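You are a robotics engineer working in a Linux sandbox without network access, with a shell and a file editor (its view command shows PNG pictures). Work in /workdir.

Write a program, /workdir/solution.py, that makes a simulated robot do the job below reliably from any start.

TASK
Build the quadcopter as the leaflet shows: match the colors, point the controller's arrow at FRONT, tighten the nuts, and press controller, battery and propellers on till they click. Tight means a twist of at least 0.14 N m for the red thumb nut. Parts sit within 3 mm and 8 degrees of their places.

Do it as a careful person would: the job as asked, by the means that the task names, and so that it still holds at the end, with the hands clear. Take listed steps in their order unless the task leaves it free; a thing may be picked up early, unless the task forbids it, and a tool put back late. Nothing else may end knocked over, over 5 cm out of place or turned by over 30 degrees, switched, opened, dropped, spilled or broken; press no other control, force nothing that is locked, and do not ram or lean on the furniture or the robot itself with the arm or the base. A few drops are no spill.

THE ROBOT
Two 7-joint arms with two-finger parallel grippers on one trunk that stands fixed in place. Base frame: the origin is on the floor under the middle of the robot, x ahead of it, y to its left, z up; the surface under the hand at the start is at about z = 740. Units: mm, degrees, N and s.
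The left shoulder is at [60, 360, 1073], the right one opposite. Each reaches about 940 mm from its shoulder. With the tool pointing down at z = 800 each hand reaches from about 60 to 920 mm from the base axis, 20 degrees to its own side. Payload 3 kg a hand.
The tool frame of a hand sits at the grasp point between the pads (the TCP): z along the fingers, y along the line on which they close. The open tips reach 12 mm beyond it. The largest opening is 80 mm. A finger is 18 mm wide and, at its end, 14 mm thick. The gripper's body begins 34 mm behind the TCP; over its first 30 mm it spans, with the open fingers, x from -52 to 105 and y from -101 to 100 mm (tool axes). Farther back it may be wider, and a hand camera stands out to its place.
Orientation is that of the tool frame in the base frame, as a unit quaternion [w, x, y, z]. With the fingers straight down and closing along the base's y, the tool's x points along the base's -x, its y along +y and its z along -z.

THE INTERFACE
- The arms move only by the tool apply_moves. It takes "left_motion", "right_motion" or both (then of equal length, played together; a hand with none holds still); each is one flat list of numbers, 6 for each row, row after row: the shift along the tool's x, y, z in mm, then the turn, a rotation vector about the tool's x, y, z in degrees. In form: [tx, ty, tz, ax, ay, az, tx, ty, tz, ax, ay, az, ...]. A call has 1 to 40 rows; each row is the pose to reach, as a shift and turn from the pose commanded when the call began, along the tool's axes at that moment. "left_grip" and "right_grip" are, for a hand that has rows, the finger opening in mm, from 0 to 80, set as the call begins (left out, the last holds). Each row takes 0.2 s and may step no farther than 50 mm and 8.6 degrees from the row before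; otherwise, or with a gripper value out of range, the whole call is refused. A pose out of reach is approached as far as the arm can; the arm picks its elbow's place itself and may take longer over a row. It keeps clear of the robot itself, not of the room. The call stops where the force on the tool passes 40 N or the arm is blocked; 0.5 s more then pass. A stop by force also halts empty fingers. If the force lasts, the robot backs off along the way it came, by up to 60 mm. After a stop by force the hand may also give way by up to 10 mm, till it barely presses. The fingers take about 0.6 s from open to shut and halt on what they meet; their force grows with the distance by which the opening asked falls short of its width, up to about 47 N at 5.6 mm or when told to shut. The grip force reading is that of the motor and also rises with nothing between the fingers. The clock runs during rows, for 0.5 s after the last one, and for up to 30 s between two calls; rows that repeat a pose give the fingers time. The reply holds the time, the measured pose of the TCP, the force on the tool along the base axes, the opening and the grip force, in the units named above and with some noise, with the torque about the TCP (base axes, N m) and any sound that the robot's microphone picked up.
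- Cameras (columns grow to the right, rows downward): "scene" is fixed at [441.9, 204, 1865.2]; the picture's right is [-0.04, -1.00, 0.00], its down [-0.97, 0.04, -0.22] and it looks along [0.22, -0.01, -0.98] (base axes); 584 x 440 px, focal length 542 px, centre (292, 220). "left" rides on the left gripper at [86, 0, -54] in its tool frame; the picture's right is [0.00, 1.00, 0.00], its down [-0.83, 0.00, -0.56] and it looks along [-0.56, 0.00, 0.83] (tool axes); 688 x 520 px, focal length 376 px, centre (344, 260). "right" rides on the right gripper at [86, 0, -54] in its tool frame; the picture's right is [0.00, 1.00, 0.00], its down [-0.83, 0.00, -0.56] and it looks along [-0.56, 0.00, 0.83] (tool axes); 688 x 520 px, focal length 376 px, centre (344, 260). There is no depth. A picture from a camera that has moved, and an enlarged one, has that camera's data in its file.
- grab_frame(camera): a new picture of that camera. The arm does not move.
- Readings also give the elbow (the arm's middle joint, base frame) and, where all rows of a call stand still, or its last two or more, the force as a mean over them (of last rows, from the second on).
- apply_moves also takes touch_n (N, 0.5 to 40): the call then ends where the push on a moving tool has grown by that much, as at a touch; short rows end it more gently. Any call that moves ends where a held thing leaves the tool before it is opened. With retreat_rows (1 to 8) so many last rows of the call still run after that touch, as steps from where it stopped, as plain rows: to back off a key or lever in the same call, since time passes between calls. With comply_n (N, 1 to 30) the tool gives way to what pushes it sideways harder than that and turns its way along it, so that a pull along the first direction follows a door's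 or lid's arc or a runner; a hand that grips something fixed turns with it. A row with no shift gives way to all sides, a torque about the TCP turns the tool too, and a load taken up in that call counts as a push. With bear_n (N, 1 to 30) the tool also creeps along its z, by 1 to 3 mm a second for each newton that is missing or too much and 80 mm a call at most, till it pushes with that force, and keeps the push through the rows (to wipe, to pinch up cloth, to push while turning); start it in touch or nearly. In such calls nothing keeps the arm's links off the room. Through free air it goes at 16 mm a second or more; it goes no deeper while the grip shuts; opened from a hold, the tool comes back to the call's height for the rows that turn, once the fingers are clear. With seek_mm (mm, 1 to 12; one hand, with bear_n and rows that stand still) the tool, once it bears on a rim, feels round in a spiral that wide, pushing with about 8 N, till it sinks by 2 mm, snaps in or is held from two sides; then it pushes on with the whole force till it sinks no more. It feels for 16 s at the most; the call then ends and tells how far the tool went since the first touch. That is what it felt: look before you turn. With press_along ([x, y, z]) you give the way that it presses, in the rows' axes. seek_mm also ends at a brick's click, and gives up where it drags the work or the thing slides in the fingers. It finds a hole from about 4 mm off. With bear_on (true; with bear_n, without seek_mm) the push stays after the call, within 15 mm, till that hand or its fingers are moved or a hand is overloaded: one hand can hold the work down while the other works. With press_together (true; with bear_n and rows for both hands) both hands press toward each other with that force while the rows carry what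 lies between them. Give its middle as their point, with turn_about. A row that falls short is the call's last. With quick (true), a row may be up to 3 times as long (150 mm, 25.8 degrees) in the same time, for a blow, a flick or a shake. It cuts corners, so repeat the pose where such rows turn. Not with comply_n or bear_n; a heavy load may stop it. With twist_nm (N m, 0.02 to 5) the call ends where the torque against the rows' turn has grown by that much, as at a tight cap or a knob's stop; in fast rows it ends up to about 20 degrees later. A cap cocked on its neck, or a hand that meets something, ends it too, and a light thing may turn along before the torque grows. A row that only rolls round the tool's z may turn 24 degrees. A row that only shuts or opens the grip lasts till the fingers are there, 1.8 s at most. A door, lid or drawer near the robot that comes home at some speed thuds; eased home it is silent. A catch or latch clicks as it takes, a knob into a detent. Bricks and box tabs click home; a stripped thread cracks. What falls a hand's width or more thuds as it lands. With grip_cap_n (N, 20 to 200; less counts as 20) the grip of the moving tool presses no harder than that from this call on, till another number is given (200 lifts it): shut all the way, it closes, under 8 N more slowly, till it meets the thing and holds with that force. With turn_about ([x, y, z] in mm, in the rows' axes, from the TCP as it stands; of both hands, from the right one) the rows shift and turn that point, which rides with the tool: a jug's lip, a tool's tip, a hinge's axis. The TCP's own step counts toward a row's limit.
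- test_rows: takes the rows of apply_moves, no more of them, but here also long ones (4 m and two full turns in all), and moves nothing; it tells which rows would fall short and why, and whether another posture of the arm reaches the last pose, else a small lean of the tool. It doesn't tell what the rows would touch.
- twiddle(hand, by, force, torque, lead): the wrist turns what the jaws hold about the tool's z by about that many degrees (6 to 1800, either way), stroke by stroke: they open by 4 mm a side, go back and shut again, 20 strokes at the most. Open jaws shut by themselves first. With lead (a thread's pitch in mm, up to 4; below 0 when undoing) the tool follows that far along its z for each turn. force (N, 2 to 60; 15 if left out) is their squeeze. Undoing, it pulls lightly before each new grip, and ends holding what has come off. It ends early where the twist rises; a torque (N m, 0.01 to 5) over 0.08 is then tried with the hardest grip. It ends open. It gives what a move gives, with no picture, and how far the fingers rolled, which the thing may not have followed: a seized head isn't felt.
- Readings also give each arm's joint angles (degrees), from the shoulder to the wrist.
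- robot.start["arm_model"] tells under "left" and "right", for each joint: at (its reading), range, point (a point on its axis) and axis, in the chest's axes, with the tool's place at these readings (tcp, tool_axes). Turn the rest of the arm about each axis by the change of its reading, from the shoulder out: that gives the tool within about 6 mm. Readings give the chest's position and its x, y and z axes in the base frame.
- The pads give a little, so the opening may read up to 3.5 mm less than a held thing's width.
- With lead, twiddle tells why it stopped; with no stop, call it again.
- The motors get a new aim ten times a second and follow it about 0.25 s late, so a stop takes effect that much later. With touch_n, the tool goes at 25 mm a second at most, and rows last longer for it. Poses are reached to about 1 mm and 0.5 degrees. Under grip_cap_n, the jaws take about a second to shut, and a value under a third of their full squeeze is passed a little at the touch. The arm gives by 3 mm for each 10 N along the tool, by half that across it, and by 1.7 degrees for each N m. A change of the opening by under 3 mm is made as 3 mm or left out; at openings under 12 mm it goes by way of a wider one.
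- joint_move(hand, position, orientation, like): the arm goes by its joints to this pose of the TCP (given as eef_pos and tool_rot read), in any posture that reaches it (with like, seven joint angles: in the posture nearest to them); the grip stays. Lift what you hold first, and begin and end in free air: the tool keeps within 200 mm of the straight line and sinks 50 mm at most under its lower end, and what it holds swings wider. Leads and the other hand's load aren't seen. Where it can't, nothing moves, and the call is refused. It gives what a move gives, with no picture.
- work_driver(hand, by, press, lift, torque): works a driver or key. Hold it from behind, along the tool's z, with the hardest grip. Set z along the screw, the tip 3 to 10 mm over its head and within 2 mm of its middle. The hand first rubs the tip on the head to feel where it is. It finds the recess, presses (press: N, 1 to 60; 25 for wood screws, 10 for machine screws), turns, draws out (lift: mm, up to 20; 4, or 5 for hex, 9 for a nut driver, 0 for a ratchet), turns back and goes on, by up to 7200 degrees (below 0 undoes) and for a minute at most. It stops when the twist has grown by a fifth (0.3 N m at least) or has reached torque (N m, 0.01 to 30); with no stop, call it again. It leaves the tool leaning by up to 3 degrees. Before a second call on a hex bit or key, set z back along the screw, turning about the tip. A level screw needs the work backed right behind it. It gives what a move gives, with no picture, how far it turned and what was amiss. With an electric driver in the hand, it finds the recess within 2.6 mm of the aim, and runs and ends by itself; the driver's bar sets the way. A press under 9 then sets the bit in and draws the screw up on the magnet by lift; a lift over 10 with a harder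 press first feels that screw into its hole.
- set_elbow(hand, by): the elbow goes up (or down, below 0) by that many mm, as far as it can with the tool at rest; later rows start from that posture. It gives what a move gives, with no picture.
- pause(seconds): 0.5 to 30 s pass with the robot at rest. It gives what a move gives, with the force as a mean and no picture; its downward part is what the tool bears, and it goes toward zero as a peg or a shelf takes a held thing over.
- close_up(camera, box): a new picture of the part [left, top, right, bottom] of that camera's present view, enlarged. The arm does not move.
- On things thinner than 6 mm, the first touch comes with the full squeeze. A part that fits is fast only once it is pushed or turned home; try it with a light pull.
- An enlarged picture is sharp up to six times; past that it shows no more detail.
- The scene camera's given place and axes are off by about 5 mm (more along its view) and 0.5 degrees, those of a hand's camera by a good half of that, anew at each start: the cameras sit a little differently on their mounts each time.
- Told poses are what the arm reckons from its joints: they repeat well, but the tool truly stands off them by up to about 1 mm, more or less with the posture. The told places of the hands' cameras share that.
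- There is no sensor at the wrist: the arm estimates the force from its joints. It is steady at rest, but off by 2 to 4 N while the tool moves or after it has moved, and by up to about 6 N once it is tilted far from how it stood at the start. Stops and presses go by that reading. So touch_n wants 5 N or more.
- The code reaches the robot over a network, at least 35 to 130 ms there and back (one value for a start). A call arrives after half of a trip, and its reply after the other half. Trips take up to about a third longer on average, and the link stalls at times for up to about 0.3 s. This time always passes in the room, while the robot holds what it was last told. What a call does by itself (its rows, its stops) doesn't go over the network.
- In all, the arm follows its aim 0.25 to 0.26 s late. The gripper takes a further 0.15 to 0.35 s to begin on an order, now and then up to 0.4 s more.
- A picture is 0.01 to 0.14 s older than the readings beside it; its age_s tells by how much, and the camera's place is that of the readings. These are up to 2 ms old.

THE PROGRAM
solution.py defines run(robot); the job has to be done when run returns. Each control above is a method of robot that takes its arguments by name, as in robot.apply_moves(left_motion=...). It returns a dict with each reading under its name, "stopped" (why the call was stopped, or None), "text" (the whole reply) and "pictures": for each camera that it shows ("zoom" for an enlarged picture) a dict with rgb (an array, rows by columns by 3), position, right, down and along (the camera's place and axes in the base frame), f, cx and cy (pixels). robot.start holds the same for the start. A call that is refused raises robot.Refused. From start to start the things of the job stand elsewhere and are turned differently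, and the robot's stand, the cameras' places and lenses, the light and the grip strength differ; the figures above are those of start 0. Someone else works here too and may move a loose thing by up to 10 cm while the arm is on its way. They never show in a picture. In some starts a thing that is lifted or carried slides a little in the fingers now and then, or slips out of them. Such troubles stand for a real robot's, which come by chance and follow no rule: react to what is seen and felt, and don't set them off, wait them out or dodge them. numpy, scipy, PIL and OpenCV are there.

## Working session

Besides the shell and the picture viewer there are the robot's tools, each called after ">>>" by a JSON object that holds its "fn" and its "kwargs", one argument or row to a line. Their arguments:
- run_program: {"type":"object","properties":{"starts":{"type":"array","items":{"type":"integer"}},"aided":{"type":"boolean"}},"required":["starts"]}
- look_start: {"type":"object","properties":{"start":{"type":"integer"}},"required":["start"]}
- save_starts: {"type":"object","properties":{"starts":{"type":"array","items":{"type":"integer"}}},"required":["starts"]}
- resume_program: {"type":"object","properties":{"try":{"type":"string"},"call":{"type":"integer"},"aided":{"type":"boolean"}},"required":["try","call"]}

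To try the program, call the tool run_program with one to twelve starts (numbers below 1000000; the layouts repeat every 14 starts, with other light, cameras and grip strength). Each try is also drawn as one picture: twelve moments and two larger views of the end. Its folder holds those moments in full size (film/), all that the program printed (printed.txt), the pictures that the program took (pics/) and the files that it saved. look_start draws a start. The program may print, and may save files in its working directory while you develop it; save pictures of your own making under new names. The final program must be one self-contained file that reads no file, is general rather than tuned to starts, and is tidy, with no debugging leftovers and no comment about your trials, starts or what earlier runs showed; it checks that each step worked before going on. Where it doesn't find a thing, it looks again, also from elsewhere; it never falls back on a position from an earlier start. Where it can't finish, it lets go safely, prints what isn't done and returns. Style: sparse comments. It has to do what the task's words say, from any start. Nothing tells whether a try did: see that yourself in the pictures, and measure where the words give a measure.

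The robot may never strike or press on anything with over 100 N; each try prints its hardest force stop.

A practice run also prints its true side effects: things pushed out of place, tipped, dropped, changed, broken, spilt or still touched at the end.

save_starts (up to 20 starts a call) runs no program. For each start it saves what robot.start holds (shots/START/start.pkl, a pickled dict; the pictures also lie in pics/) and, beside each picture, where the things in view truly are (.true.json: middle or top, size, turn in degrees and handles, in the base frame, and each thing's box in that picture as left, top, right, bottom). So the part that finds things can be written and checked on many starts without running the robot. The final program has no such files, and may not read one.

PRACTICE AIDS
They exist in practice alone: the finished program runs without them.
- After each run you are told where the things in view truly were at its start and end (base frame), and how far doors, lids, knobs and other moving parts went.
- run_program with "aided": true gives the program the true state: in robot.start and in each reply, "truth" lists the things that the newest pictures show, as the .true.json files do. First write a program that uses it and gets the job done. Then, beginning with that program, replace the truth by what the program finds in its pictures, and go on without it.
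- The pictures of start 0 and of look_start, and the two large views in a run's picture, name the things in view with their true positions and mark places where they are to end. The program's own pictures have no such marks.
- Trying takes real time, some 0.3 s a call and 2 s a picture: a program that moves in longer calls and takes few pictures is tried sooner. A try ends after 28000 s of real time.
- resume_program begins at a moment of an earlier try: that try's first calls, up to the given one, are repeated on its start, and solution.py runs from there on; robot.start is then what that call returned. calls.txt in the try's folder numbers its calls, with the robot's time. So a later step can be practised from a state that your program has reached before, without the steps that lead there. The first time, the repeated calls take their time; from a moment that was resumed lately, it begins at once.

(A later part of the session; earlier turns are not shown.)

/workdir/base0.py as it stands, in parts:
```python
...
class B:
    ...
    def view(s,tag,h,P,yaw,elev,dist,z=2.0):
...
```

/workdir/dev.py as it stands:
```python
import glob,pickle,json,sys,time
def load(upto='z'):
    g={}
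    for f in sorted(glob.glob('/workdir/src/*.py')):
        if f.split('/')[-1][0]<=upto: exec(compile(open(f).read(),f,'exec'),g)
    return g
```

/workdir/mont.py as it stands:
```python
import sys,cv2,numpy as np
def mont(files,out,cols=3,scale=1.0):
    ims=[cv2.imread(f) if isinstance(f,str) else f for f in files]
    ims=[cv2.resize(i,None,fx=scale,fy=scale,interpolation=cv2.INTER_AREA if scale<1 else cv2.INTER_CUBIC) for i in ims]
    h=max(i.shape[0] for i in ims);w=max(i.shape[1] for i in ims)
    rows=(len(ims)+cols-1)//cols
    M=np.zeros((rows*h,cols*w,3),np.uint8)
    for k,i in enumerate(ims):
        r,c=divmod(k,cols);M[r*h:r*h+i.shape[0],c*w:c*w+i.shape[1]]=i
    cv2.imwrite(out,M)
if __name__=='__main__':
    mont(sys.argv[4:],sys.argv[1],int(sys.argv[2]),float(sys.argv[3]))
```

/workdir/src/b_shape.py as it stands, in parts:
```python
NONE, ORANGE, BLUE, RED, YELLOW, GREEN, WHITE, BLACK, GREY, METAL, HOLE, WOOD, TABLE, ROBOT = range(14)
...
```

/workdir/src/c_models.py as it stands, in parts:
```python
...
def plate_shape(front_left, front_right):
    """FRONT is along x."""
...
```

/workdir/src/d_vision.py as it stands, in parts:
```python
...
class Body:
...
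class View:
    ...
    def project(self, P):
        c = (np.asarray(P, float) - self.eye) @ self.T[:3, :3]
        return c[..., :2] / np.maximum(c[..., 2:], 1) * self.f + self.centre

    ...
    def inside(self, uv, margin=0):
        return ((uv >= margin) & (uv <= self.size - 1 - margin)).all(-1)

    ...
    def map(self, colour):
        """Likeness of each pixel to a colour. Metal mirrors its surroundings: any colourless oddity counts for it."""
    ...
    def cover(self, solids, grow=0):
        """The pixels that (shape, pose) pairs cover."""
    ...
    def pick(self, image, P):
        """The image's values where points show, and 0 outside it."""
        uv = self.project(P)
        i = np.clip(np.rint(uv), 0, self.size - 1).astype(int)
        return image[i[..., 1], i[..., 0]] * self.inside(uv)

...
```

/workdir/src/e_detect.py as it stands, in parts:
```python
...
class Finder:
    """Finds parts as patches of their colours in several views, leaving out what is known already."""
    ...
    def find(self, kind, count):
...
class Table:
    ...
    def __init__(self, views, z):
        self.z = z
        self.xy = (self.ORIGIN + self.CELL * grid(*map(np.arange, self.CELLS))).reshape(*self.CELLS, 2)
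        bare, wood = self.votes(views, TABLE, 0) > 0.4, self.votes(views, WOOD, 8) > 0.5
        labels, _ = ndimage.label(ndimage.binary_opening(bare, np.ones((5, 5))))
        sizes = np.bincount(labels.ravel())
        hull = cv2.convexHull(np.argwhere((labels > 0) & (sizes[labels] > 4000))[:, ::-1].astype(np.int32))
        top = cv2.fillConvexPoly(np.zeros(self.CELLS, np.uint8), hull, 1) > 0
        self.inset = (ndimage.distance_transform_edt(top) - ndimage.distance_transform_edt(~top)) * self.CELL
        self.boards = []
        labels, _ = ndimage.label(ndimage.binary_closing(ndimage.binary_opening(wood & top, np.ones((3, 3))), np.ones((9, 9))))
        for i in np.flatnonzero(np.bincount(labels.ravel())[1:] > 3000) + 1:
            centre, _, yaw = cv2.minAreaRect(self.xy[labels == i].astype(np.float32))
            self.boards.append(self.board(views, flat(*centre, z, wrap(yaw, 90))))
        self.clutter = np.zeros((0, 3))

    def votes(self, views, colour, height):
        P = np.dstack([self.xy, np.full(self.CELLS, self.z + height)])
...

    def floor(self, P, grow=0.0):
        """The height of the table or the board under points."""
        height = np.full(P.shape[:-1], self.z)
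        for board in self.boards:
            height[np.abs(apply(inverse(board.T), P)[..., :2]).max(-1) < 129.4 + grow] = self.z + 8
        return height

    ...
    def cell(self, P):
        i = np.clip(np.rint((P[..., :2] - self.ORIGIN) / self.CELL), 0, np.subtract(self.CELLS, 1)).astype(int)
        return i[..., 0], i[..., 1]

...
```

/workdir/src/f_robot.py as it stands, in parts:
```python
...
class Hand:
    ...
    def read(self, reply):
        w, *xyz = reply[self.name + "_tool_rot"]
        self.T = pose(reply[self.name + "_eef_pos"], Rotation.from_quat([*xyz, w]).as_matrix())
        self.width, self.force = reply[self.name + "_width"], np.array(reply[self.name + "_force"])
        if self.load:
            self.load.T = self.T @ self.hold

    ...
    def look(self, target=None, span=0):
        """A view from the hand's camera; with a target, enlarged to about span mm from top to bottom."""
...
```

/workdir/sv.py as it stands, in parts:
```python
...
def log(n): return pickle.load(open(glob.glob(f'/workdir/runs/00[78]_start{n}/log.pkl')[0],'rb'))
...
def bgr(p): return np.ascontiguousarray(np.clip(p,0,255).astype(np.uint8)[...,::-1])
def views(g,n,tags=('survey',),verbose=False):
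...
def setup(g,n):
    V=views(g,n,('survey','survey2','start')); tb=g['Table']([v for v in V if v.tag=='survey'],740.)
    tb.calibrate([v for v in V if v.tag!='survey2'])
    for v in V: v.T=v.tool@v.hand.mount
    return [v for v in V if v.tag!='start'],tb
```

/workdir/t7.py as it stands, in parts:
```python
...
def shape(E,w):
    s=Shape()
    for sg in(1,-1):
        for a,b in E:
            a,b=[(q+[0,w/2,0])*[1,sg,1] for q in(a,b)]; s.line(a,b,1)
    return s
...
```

```bash
cd /workdir; export OMP_NUM_THREADS=1 OPENBLAS_NUM_THREADS=1
cat > t16.py <<'E'
# cache detections for offline planner work
import dev,sv,time,sys,pickle
g=dev.load();globals().update(g)
for n in map(int,sys.argv[1:]):
    V,tb=sv.setup(g,n); F=Finder(V,tb,[])
    for k in KINDS: F.find(k,k.count)
    pickle.dump([(KINDS.index(b.kind),b.T,getattr(b.shape,'patches',None),b.quality) for b in F.known],open(f'v/det{n}.pkl','wb'))
E
(python3 t16.py 0 1 2 3 4 5 6 > o1.txt 2>&1 &) ; python3 t16.py 7 8 9 10 11 12 13; cat o1.txt; python3 - <<'E'
import sv,dev,cv2
from mont import mont
L=sv.log(9)
mont([sv.bgr(l['pic']['rgb']) for l in L if l['tag']=='survey'],'v/a.png',3,0.9)
E
```

```text
(no output)
```

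View /workdir/v/a.png

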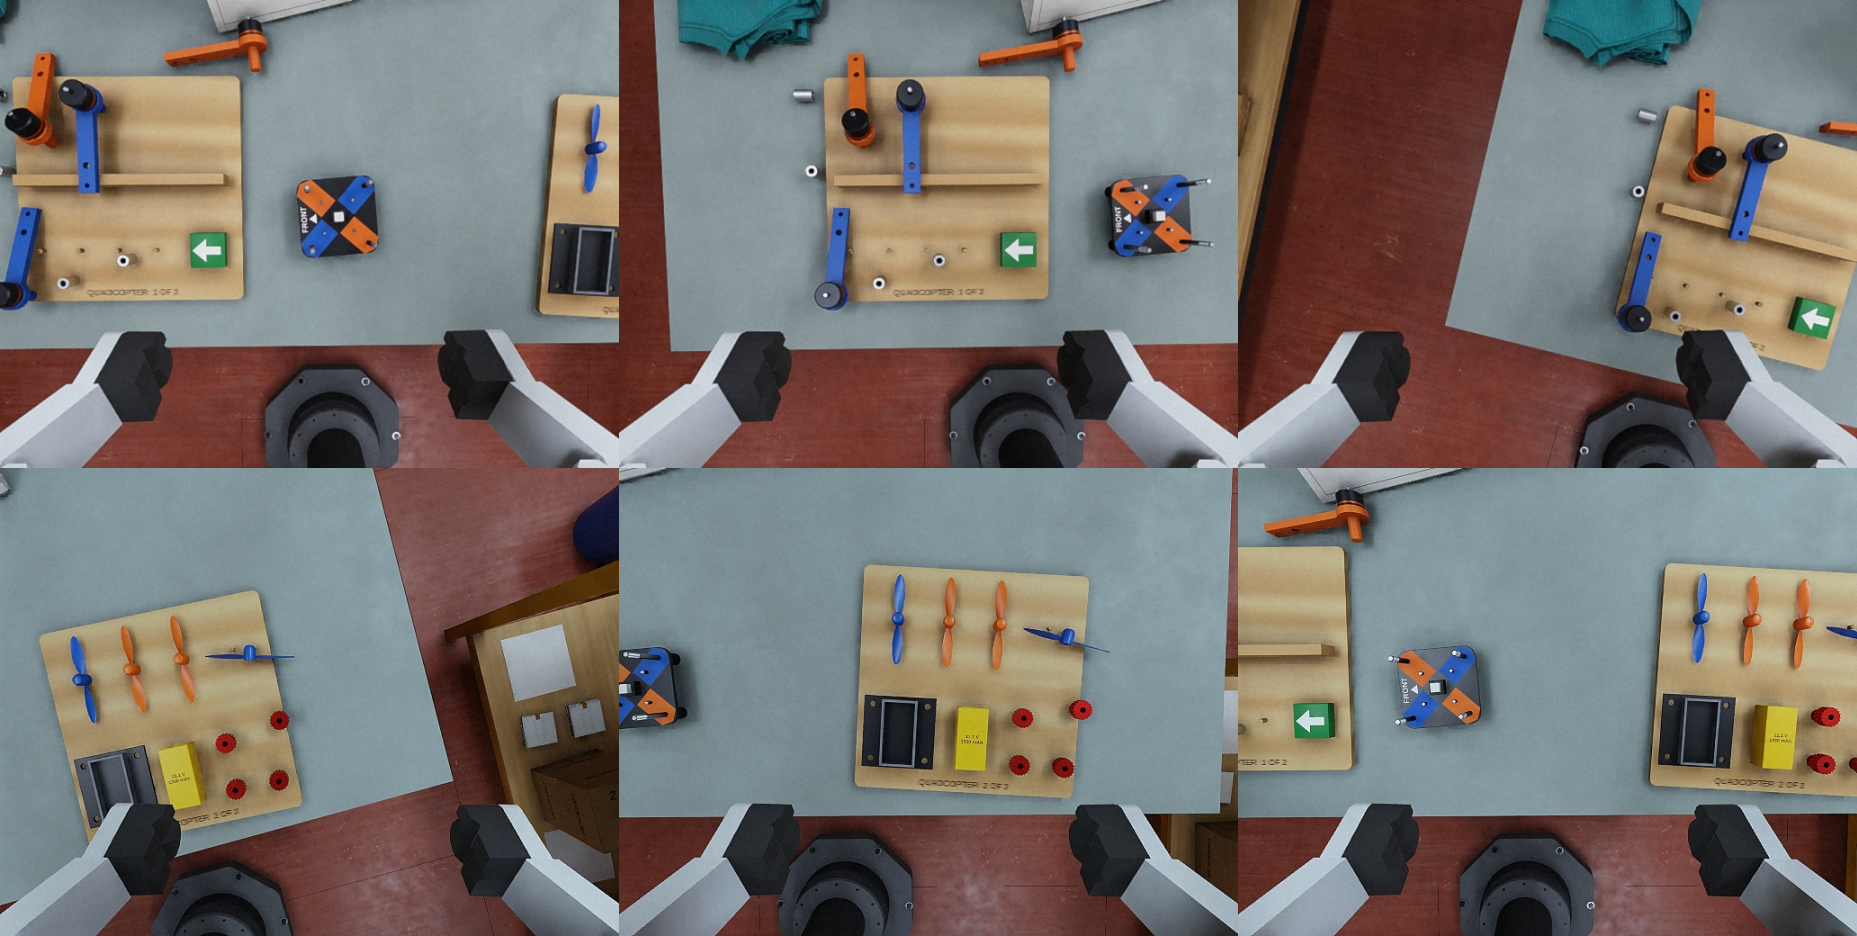

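```bash
cd /workdir; export OMP_NUM_THREADS=1 OPENBLAS_NUM_THREADS=1; python3 - <<'E'
s=open('src/e_detect.py').read()
s=s.replace('''        self.clutter = np.zeros((0, 3))

''','''        self.heights = np.full(self.CELLS, z)

''')
s=s.replace('''    def floor(self, P, grow=0.0):''','''    def chart(self, views, parts):
        """Whatever is neither table, board nor part counts as a steep hill, as far as no view looks past it."""
        known = [(body.shape, body.T) for body in parts + self.boards]
        told = [view.cover(known, 3) | view.blocked for view in views]
        P = np.dstack([self.xy, np.full(self.CELLS, self.z)])
        seen = sum(view.pick(~mask, P) * 1.0 for view, mask in zip(views, told))
        bare = sum(view.pick(view.map(TABLE) * ~mask, P) for view, mask in zip(views, told))
        top = self.inset > 6
        behind = (np.cumsum(top, 0) > 0) & (np.cumsum(top[::-1], 0)[::-1] == 0) & (self.xy[..., 0] > 920)
        odd = ndimage.binary_opening(top & (bare < 0.3 * seen) & (self.floor(P, 6) == self.z) | behind, np.ones((4, 4)))
        hill = np.minimum(3.5 * self.CELL * ndimage.distance_transform_edt(odd), 260)
        for height in range(250, 0, -10):
            clear = sum(view.pick(view.map(TABLE) * ~view.blocked, P[odd] + height * Z) for view in views) > 1.5
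            hill[odd] = np.where(clear, np.minimum(hill[odd], height), hill[odd])
        self.heights = self.z + ndimage.grey_closing(hill, 5)

    def floor(self, P, grow=0.0):''')
open('src/e_detect.py','w').write(s)
E
cat > t17.py <<'E'
import dev,sv,time,sys,pickle
g=dev.load();globals().update(g)
from mont import mont
def det(n):
    out=[]
    for k,T,p,q in pickle.load(open(f'v/det{n}.pkl','rb')):
        b=Body(plate_shape(*p) if p else KINDS[k].shape,T,KINDS[k]); b.quality=q; out.append(b)
    return out
if __name__=='__main__':
  a=[]
  for n in range(14):
    V,tb=sv.setup(g,n); B=det(n); t0=time.time(); tb.chart([v for v in V if v.tag=='survey'],B)
    im=np.dstack([(tb.inset>0)*60,(tb.inset>0)*60,np.clip((tb.heights-tb.z)*1+80*(tb.heights>tb.z),0,255)]).astype(np.uint8)
    for b in tb.boards: im[tb.cell(b.cloud)]=(0,120,120)
    for b in B: im[tb.cell(b.cloud)]=(255,255,255)
    a.append(np.ascontiguousarray(im[::-1,::-1]))
    pickle.dump(dict(tb.__dict__,boards=[(len(b.shape.solids)>5,b.T) for b in tb.boards]),open(f'v/tb{n}.pkl','wb'))
  print(time.time()-t0)
  mont(a,'v/a.png',3,1)
E
python3 t17.py
```

```text
0.5350008010864258
```

View /workdir/v/a.png

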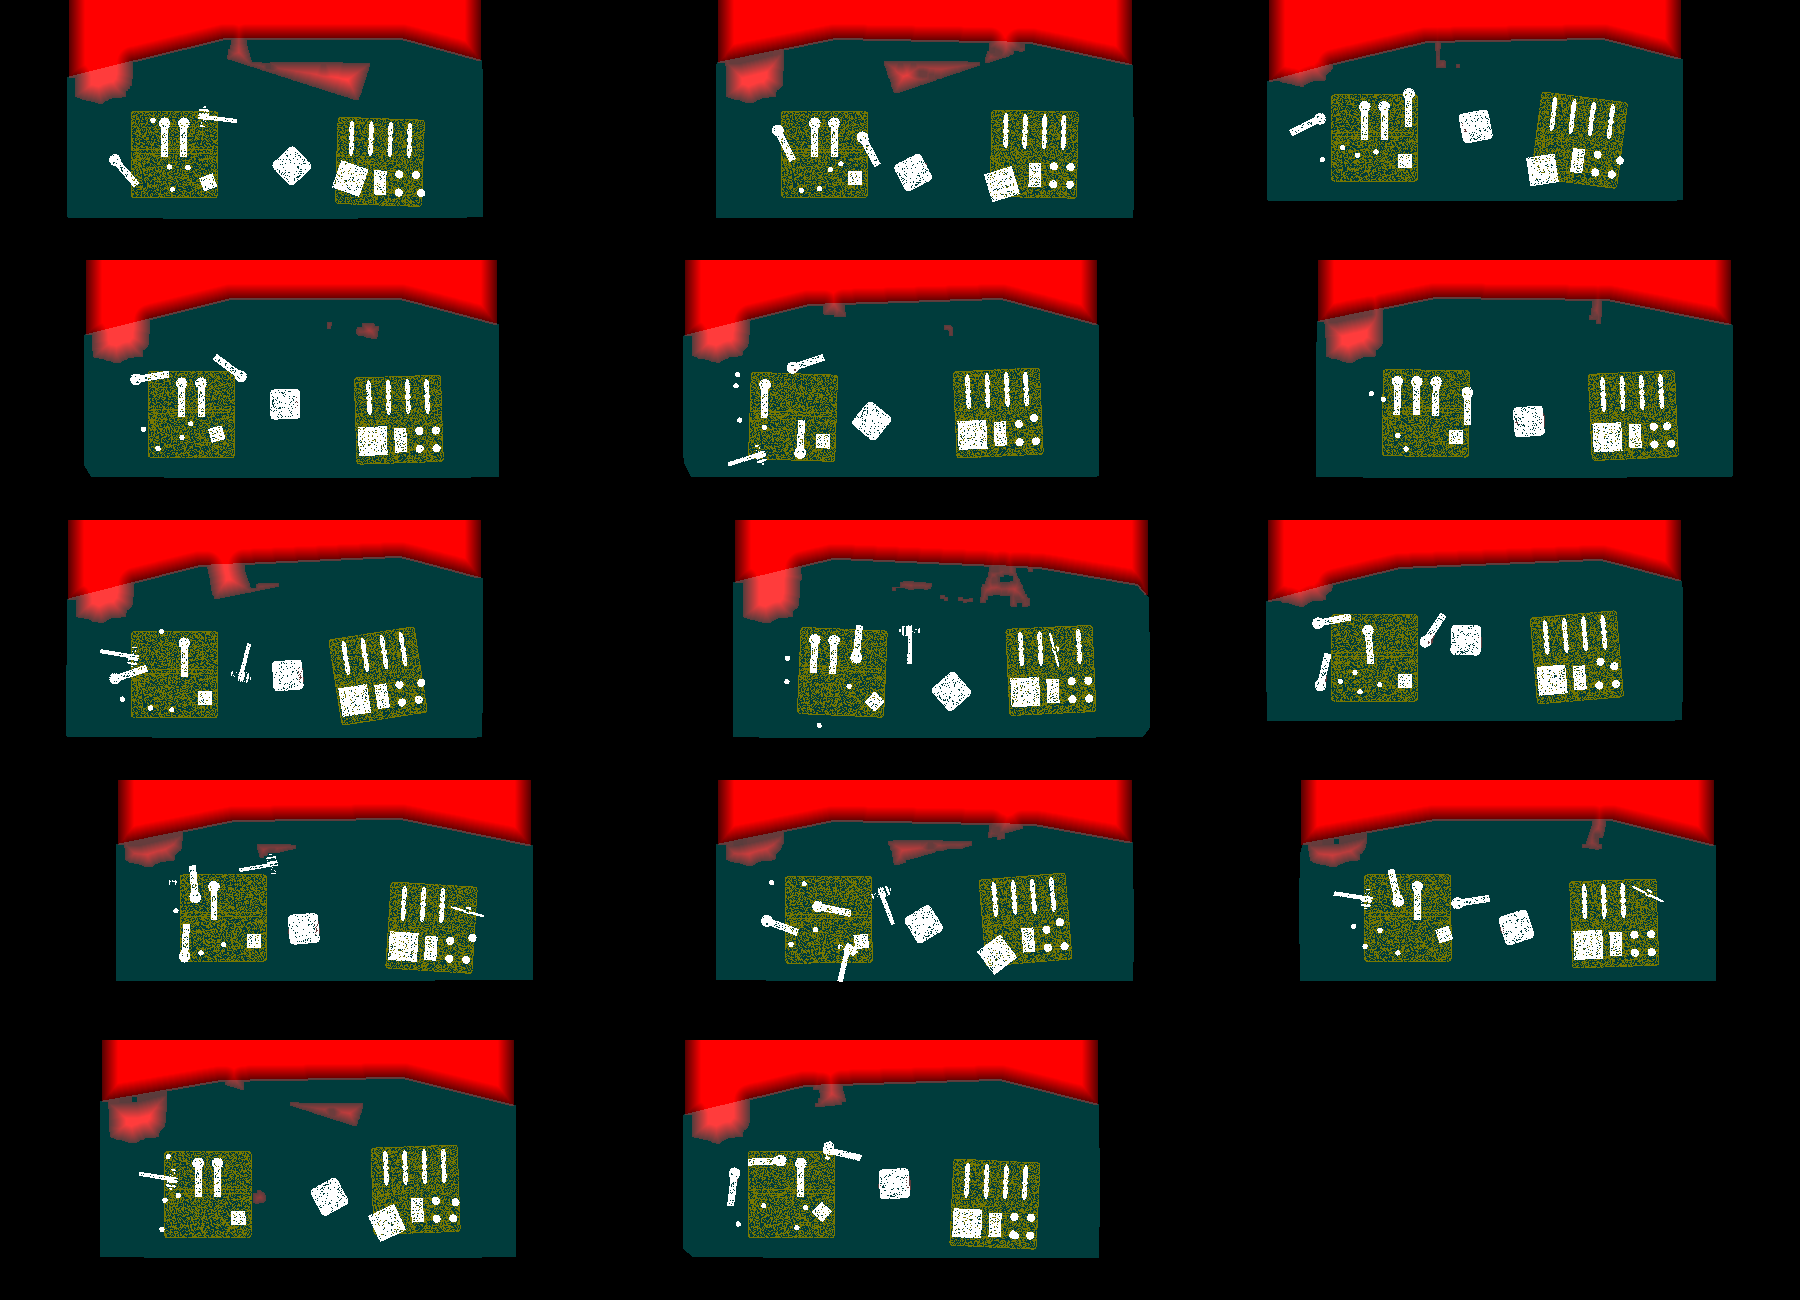

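```bash
cd /workdir; export OMP_NUM_THREADS=1 OPENBLAS_NUM_THREADS=1; cat > t18.py <<'E'
import dev,sv,time,sys,pickle
g=dev.load();globals().update(g)
from mont import mont
a=[]
for n in (2,3,4,5,7,8,9,11):
    V=sv.views(g,n); v=V[0]
    l=np.log(cv2.GaussianBlur(v.rgb,(0,0),2)+10)
    ch=np.ptp(l,axis=2)
    a+=[sv.bgr(v.rgb)[:200],np.dstack([np.clip(ch*2000,0,255).astype(np.uint8)]*3)[:200]]
mont(a,'v/a.png',4,0.7)
E
python3 t18.py
```

```text
(no output)
```

View /workdir/v/a.png

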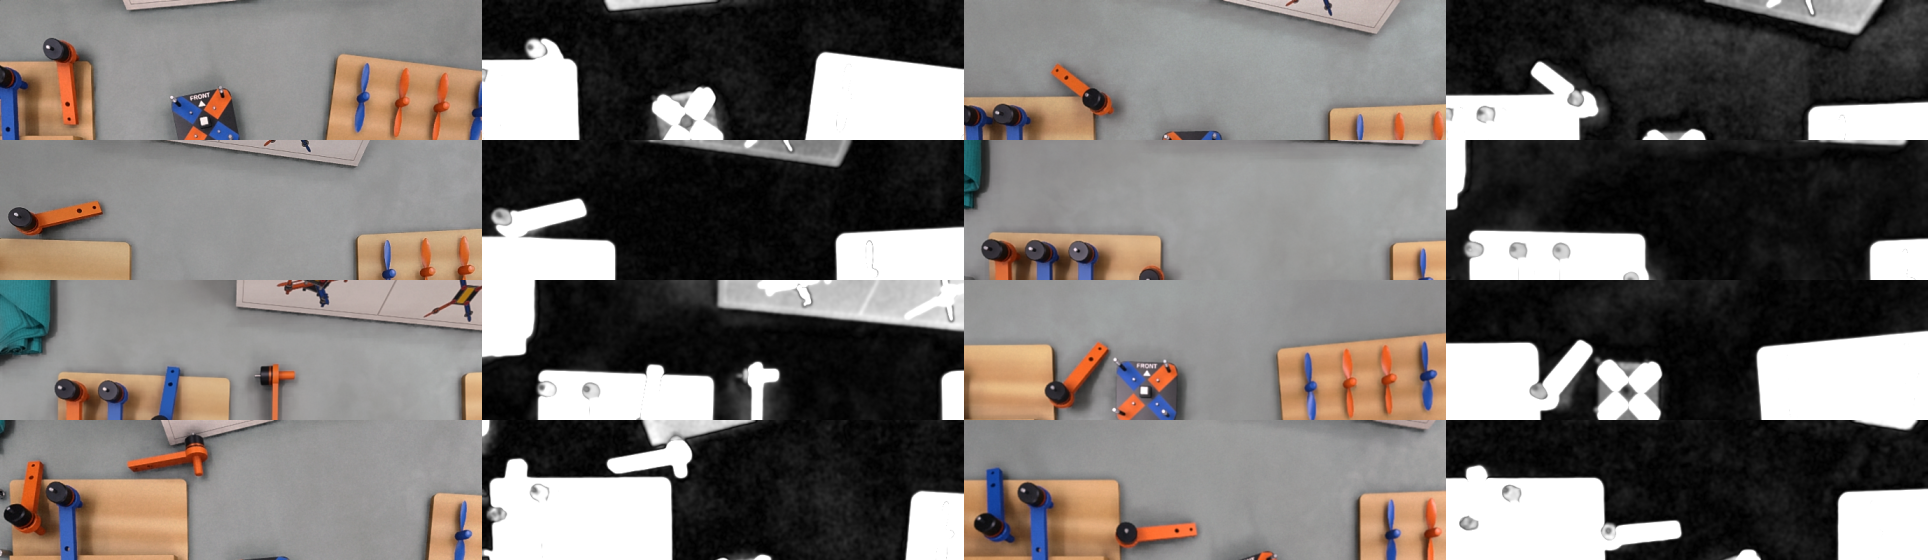

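```bash
cd /workdir; export OMP_NUM_THREADS=1 OPENBLAS_NUM_THREADS=1; python3 - <<'E'
s=open('src/e_detect.py').read()
a=s.index('    def chart('); b=s.index('    def floor(self')
s=s[:a]+'''    def chart(self, views, parts):
        """Whatever is neither table, board nor part counts as a steep hill, as far as no view looks past it."""
        known = [(body.shape, body.T) for body in parts + self.boards]
        P = np.dstack([self.xy, np.full(self.CELLS, self.z)])
        plain = [(np.ptp(np.log(cv2.GaussianBlur(v.rgb, (0, 0), 2) + 10), axis=2) < 0.055) & ~v.blocked for v in views]
        untold = [~(view.cover(known, 6) | view.blocked) for view in views]
        seen = sum(view.pick(mask, P) * 1.0 for view, mask in zip(views, untold))
        bare = sum(view.pick(mask & grey, P) * 1.0 for view, mask, grey in zip(views, untold, plain))
        hidden = ~np.any([view.inside(view.project(P)) for view in views], axis=0) & (self.xy[..., 0] > 900)
        odd = ndimage.binary_opening((self.inset > 6) & (bare < 0.4 * seen) | hidden, np.ones((4, 4)))
        odd = ndimage.binary_closing(np.pad(odd, 9, "edge"), np.ones((9, 9)))[9:-9, 9:-9]
        hill = np.minimum(3 * self.CELL * ndimage.distance_transform_edt(odd), 260)
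        for height in range(250, 0, -10):
            clear = sum(view.pick(grey, P[odd] + height * Z) * 1 for view, grey in zip(views, plain)) > 1
            hill[odd] = np.where(clear, np.minimum(hill[odd], height), hill[odd])
        self.heights = self.z + ndimage.grey_closing(hill, 5)

'''+s[b:]
open('src/e_detect.py','w').write(s)
E
python3 t17.py
```

```text
0.823279857635498
```

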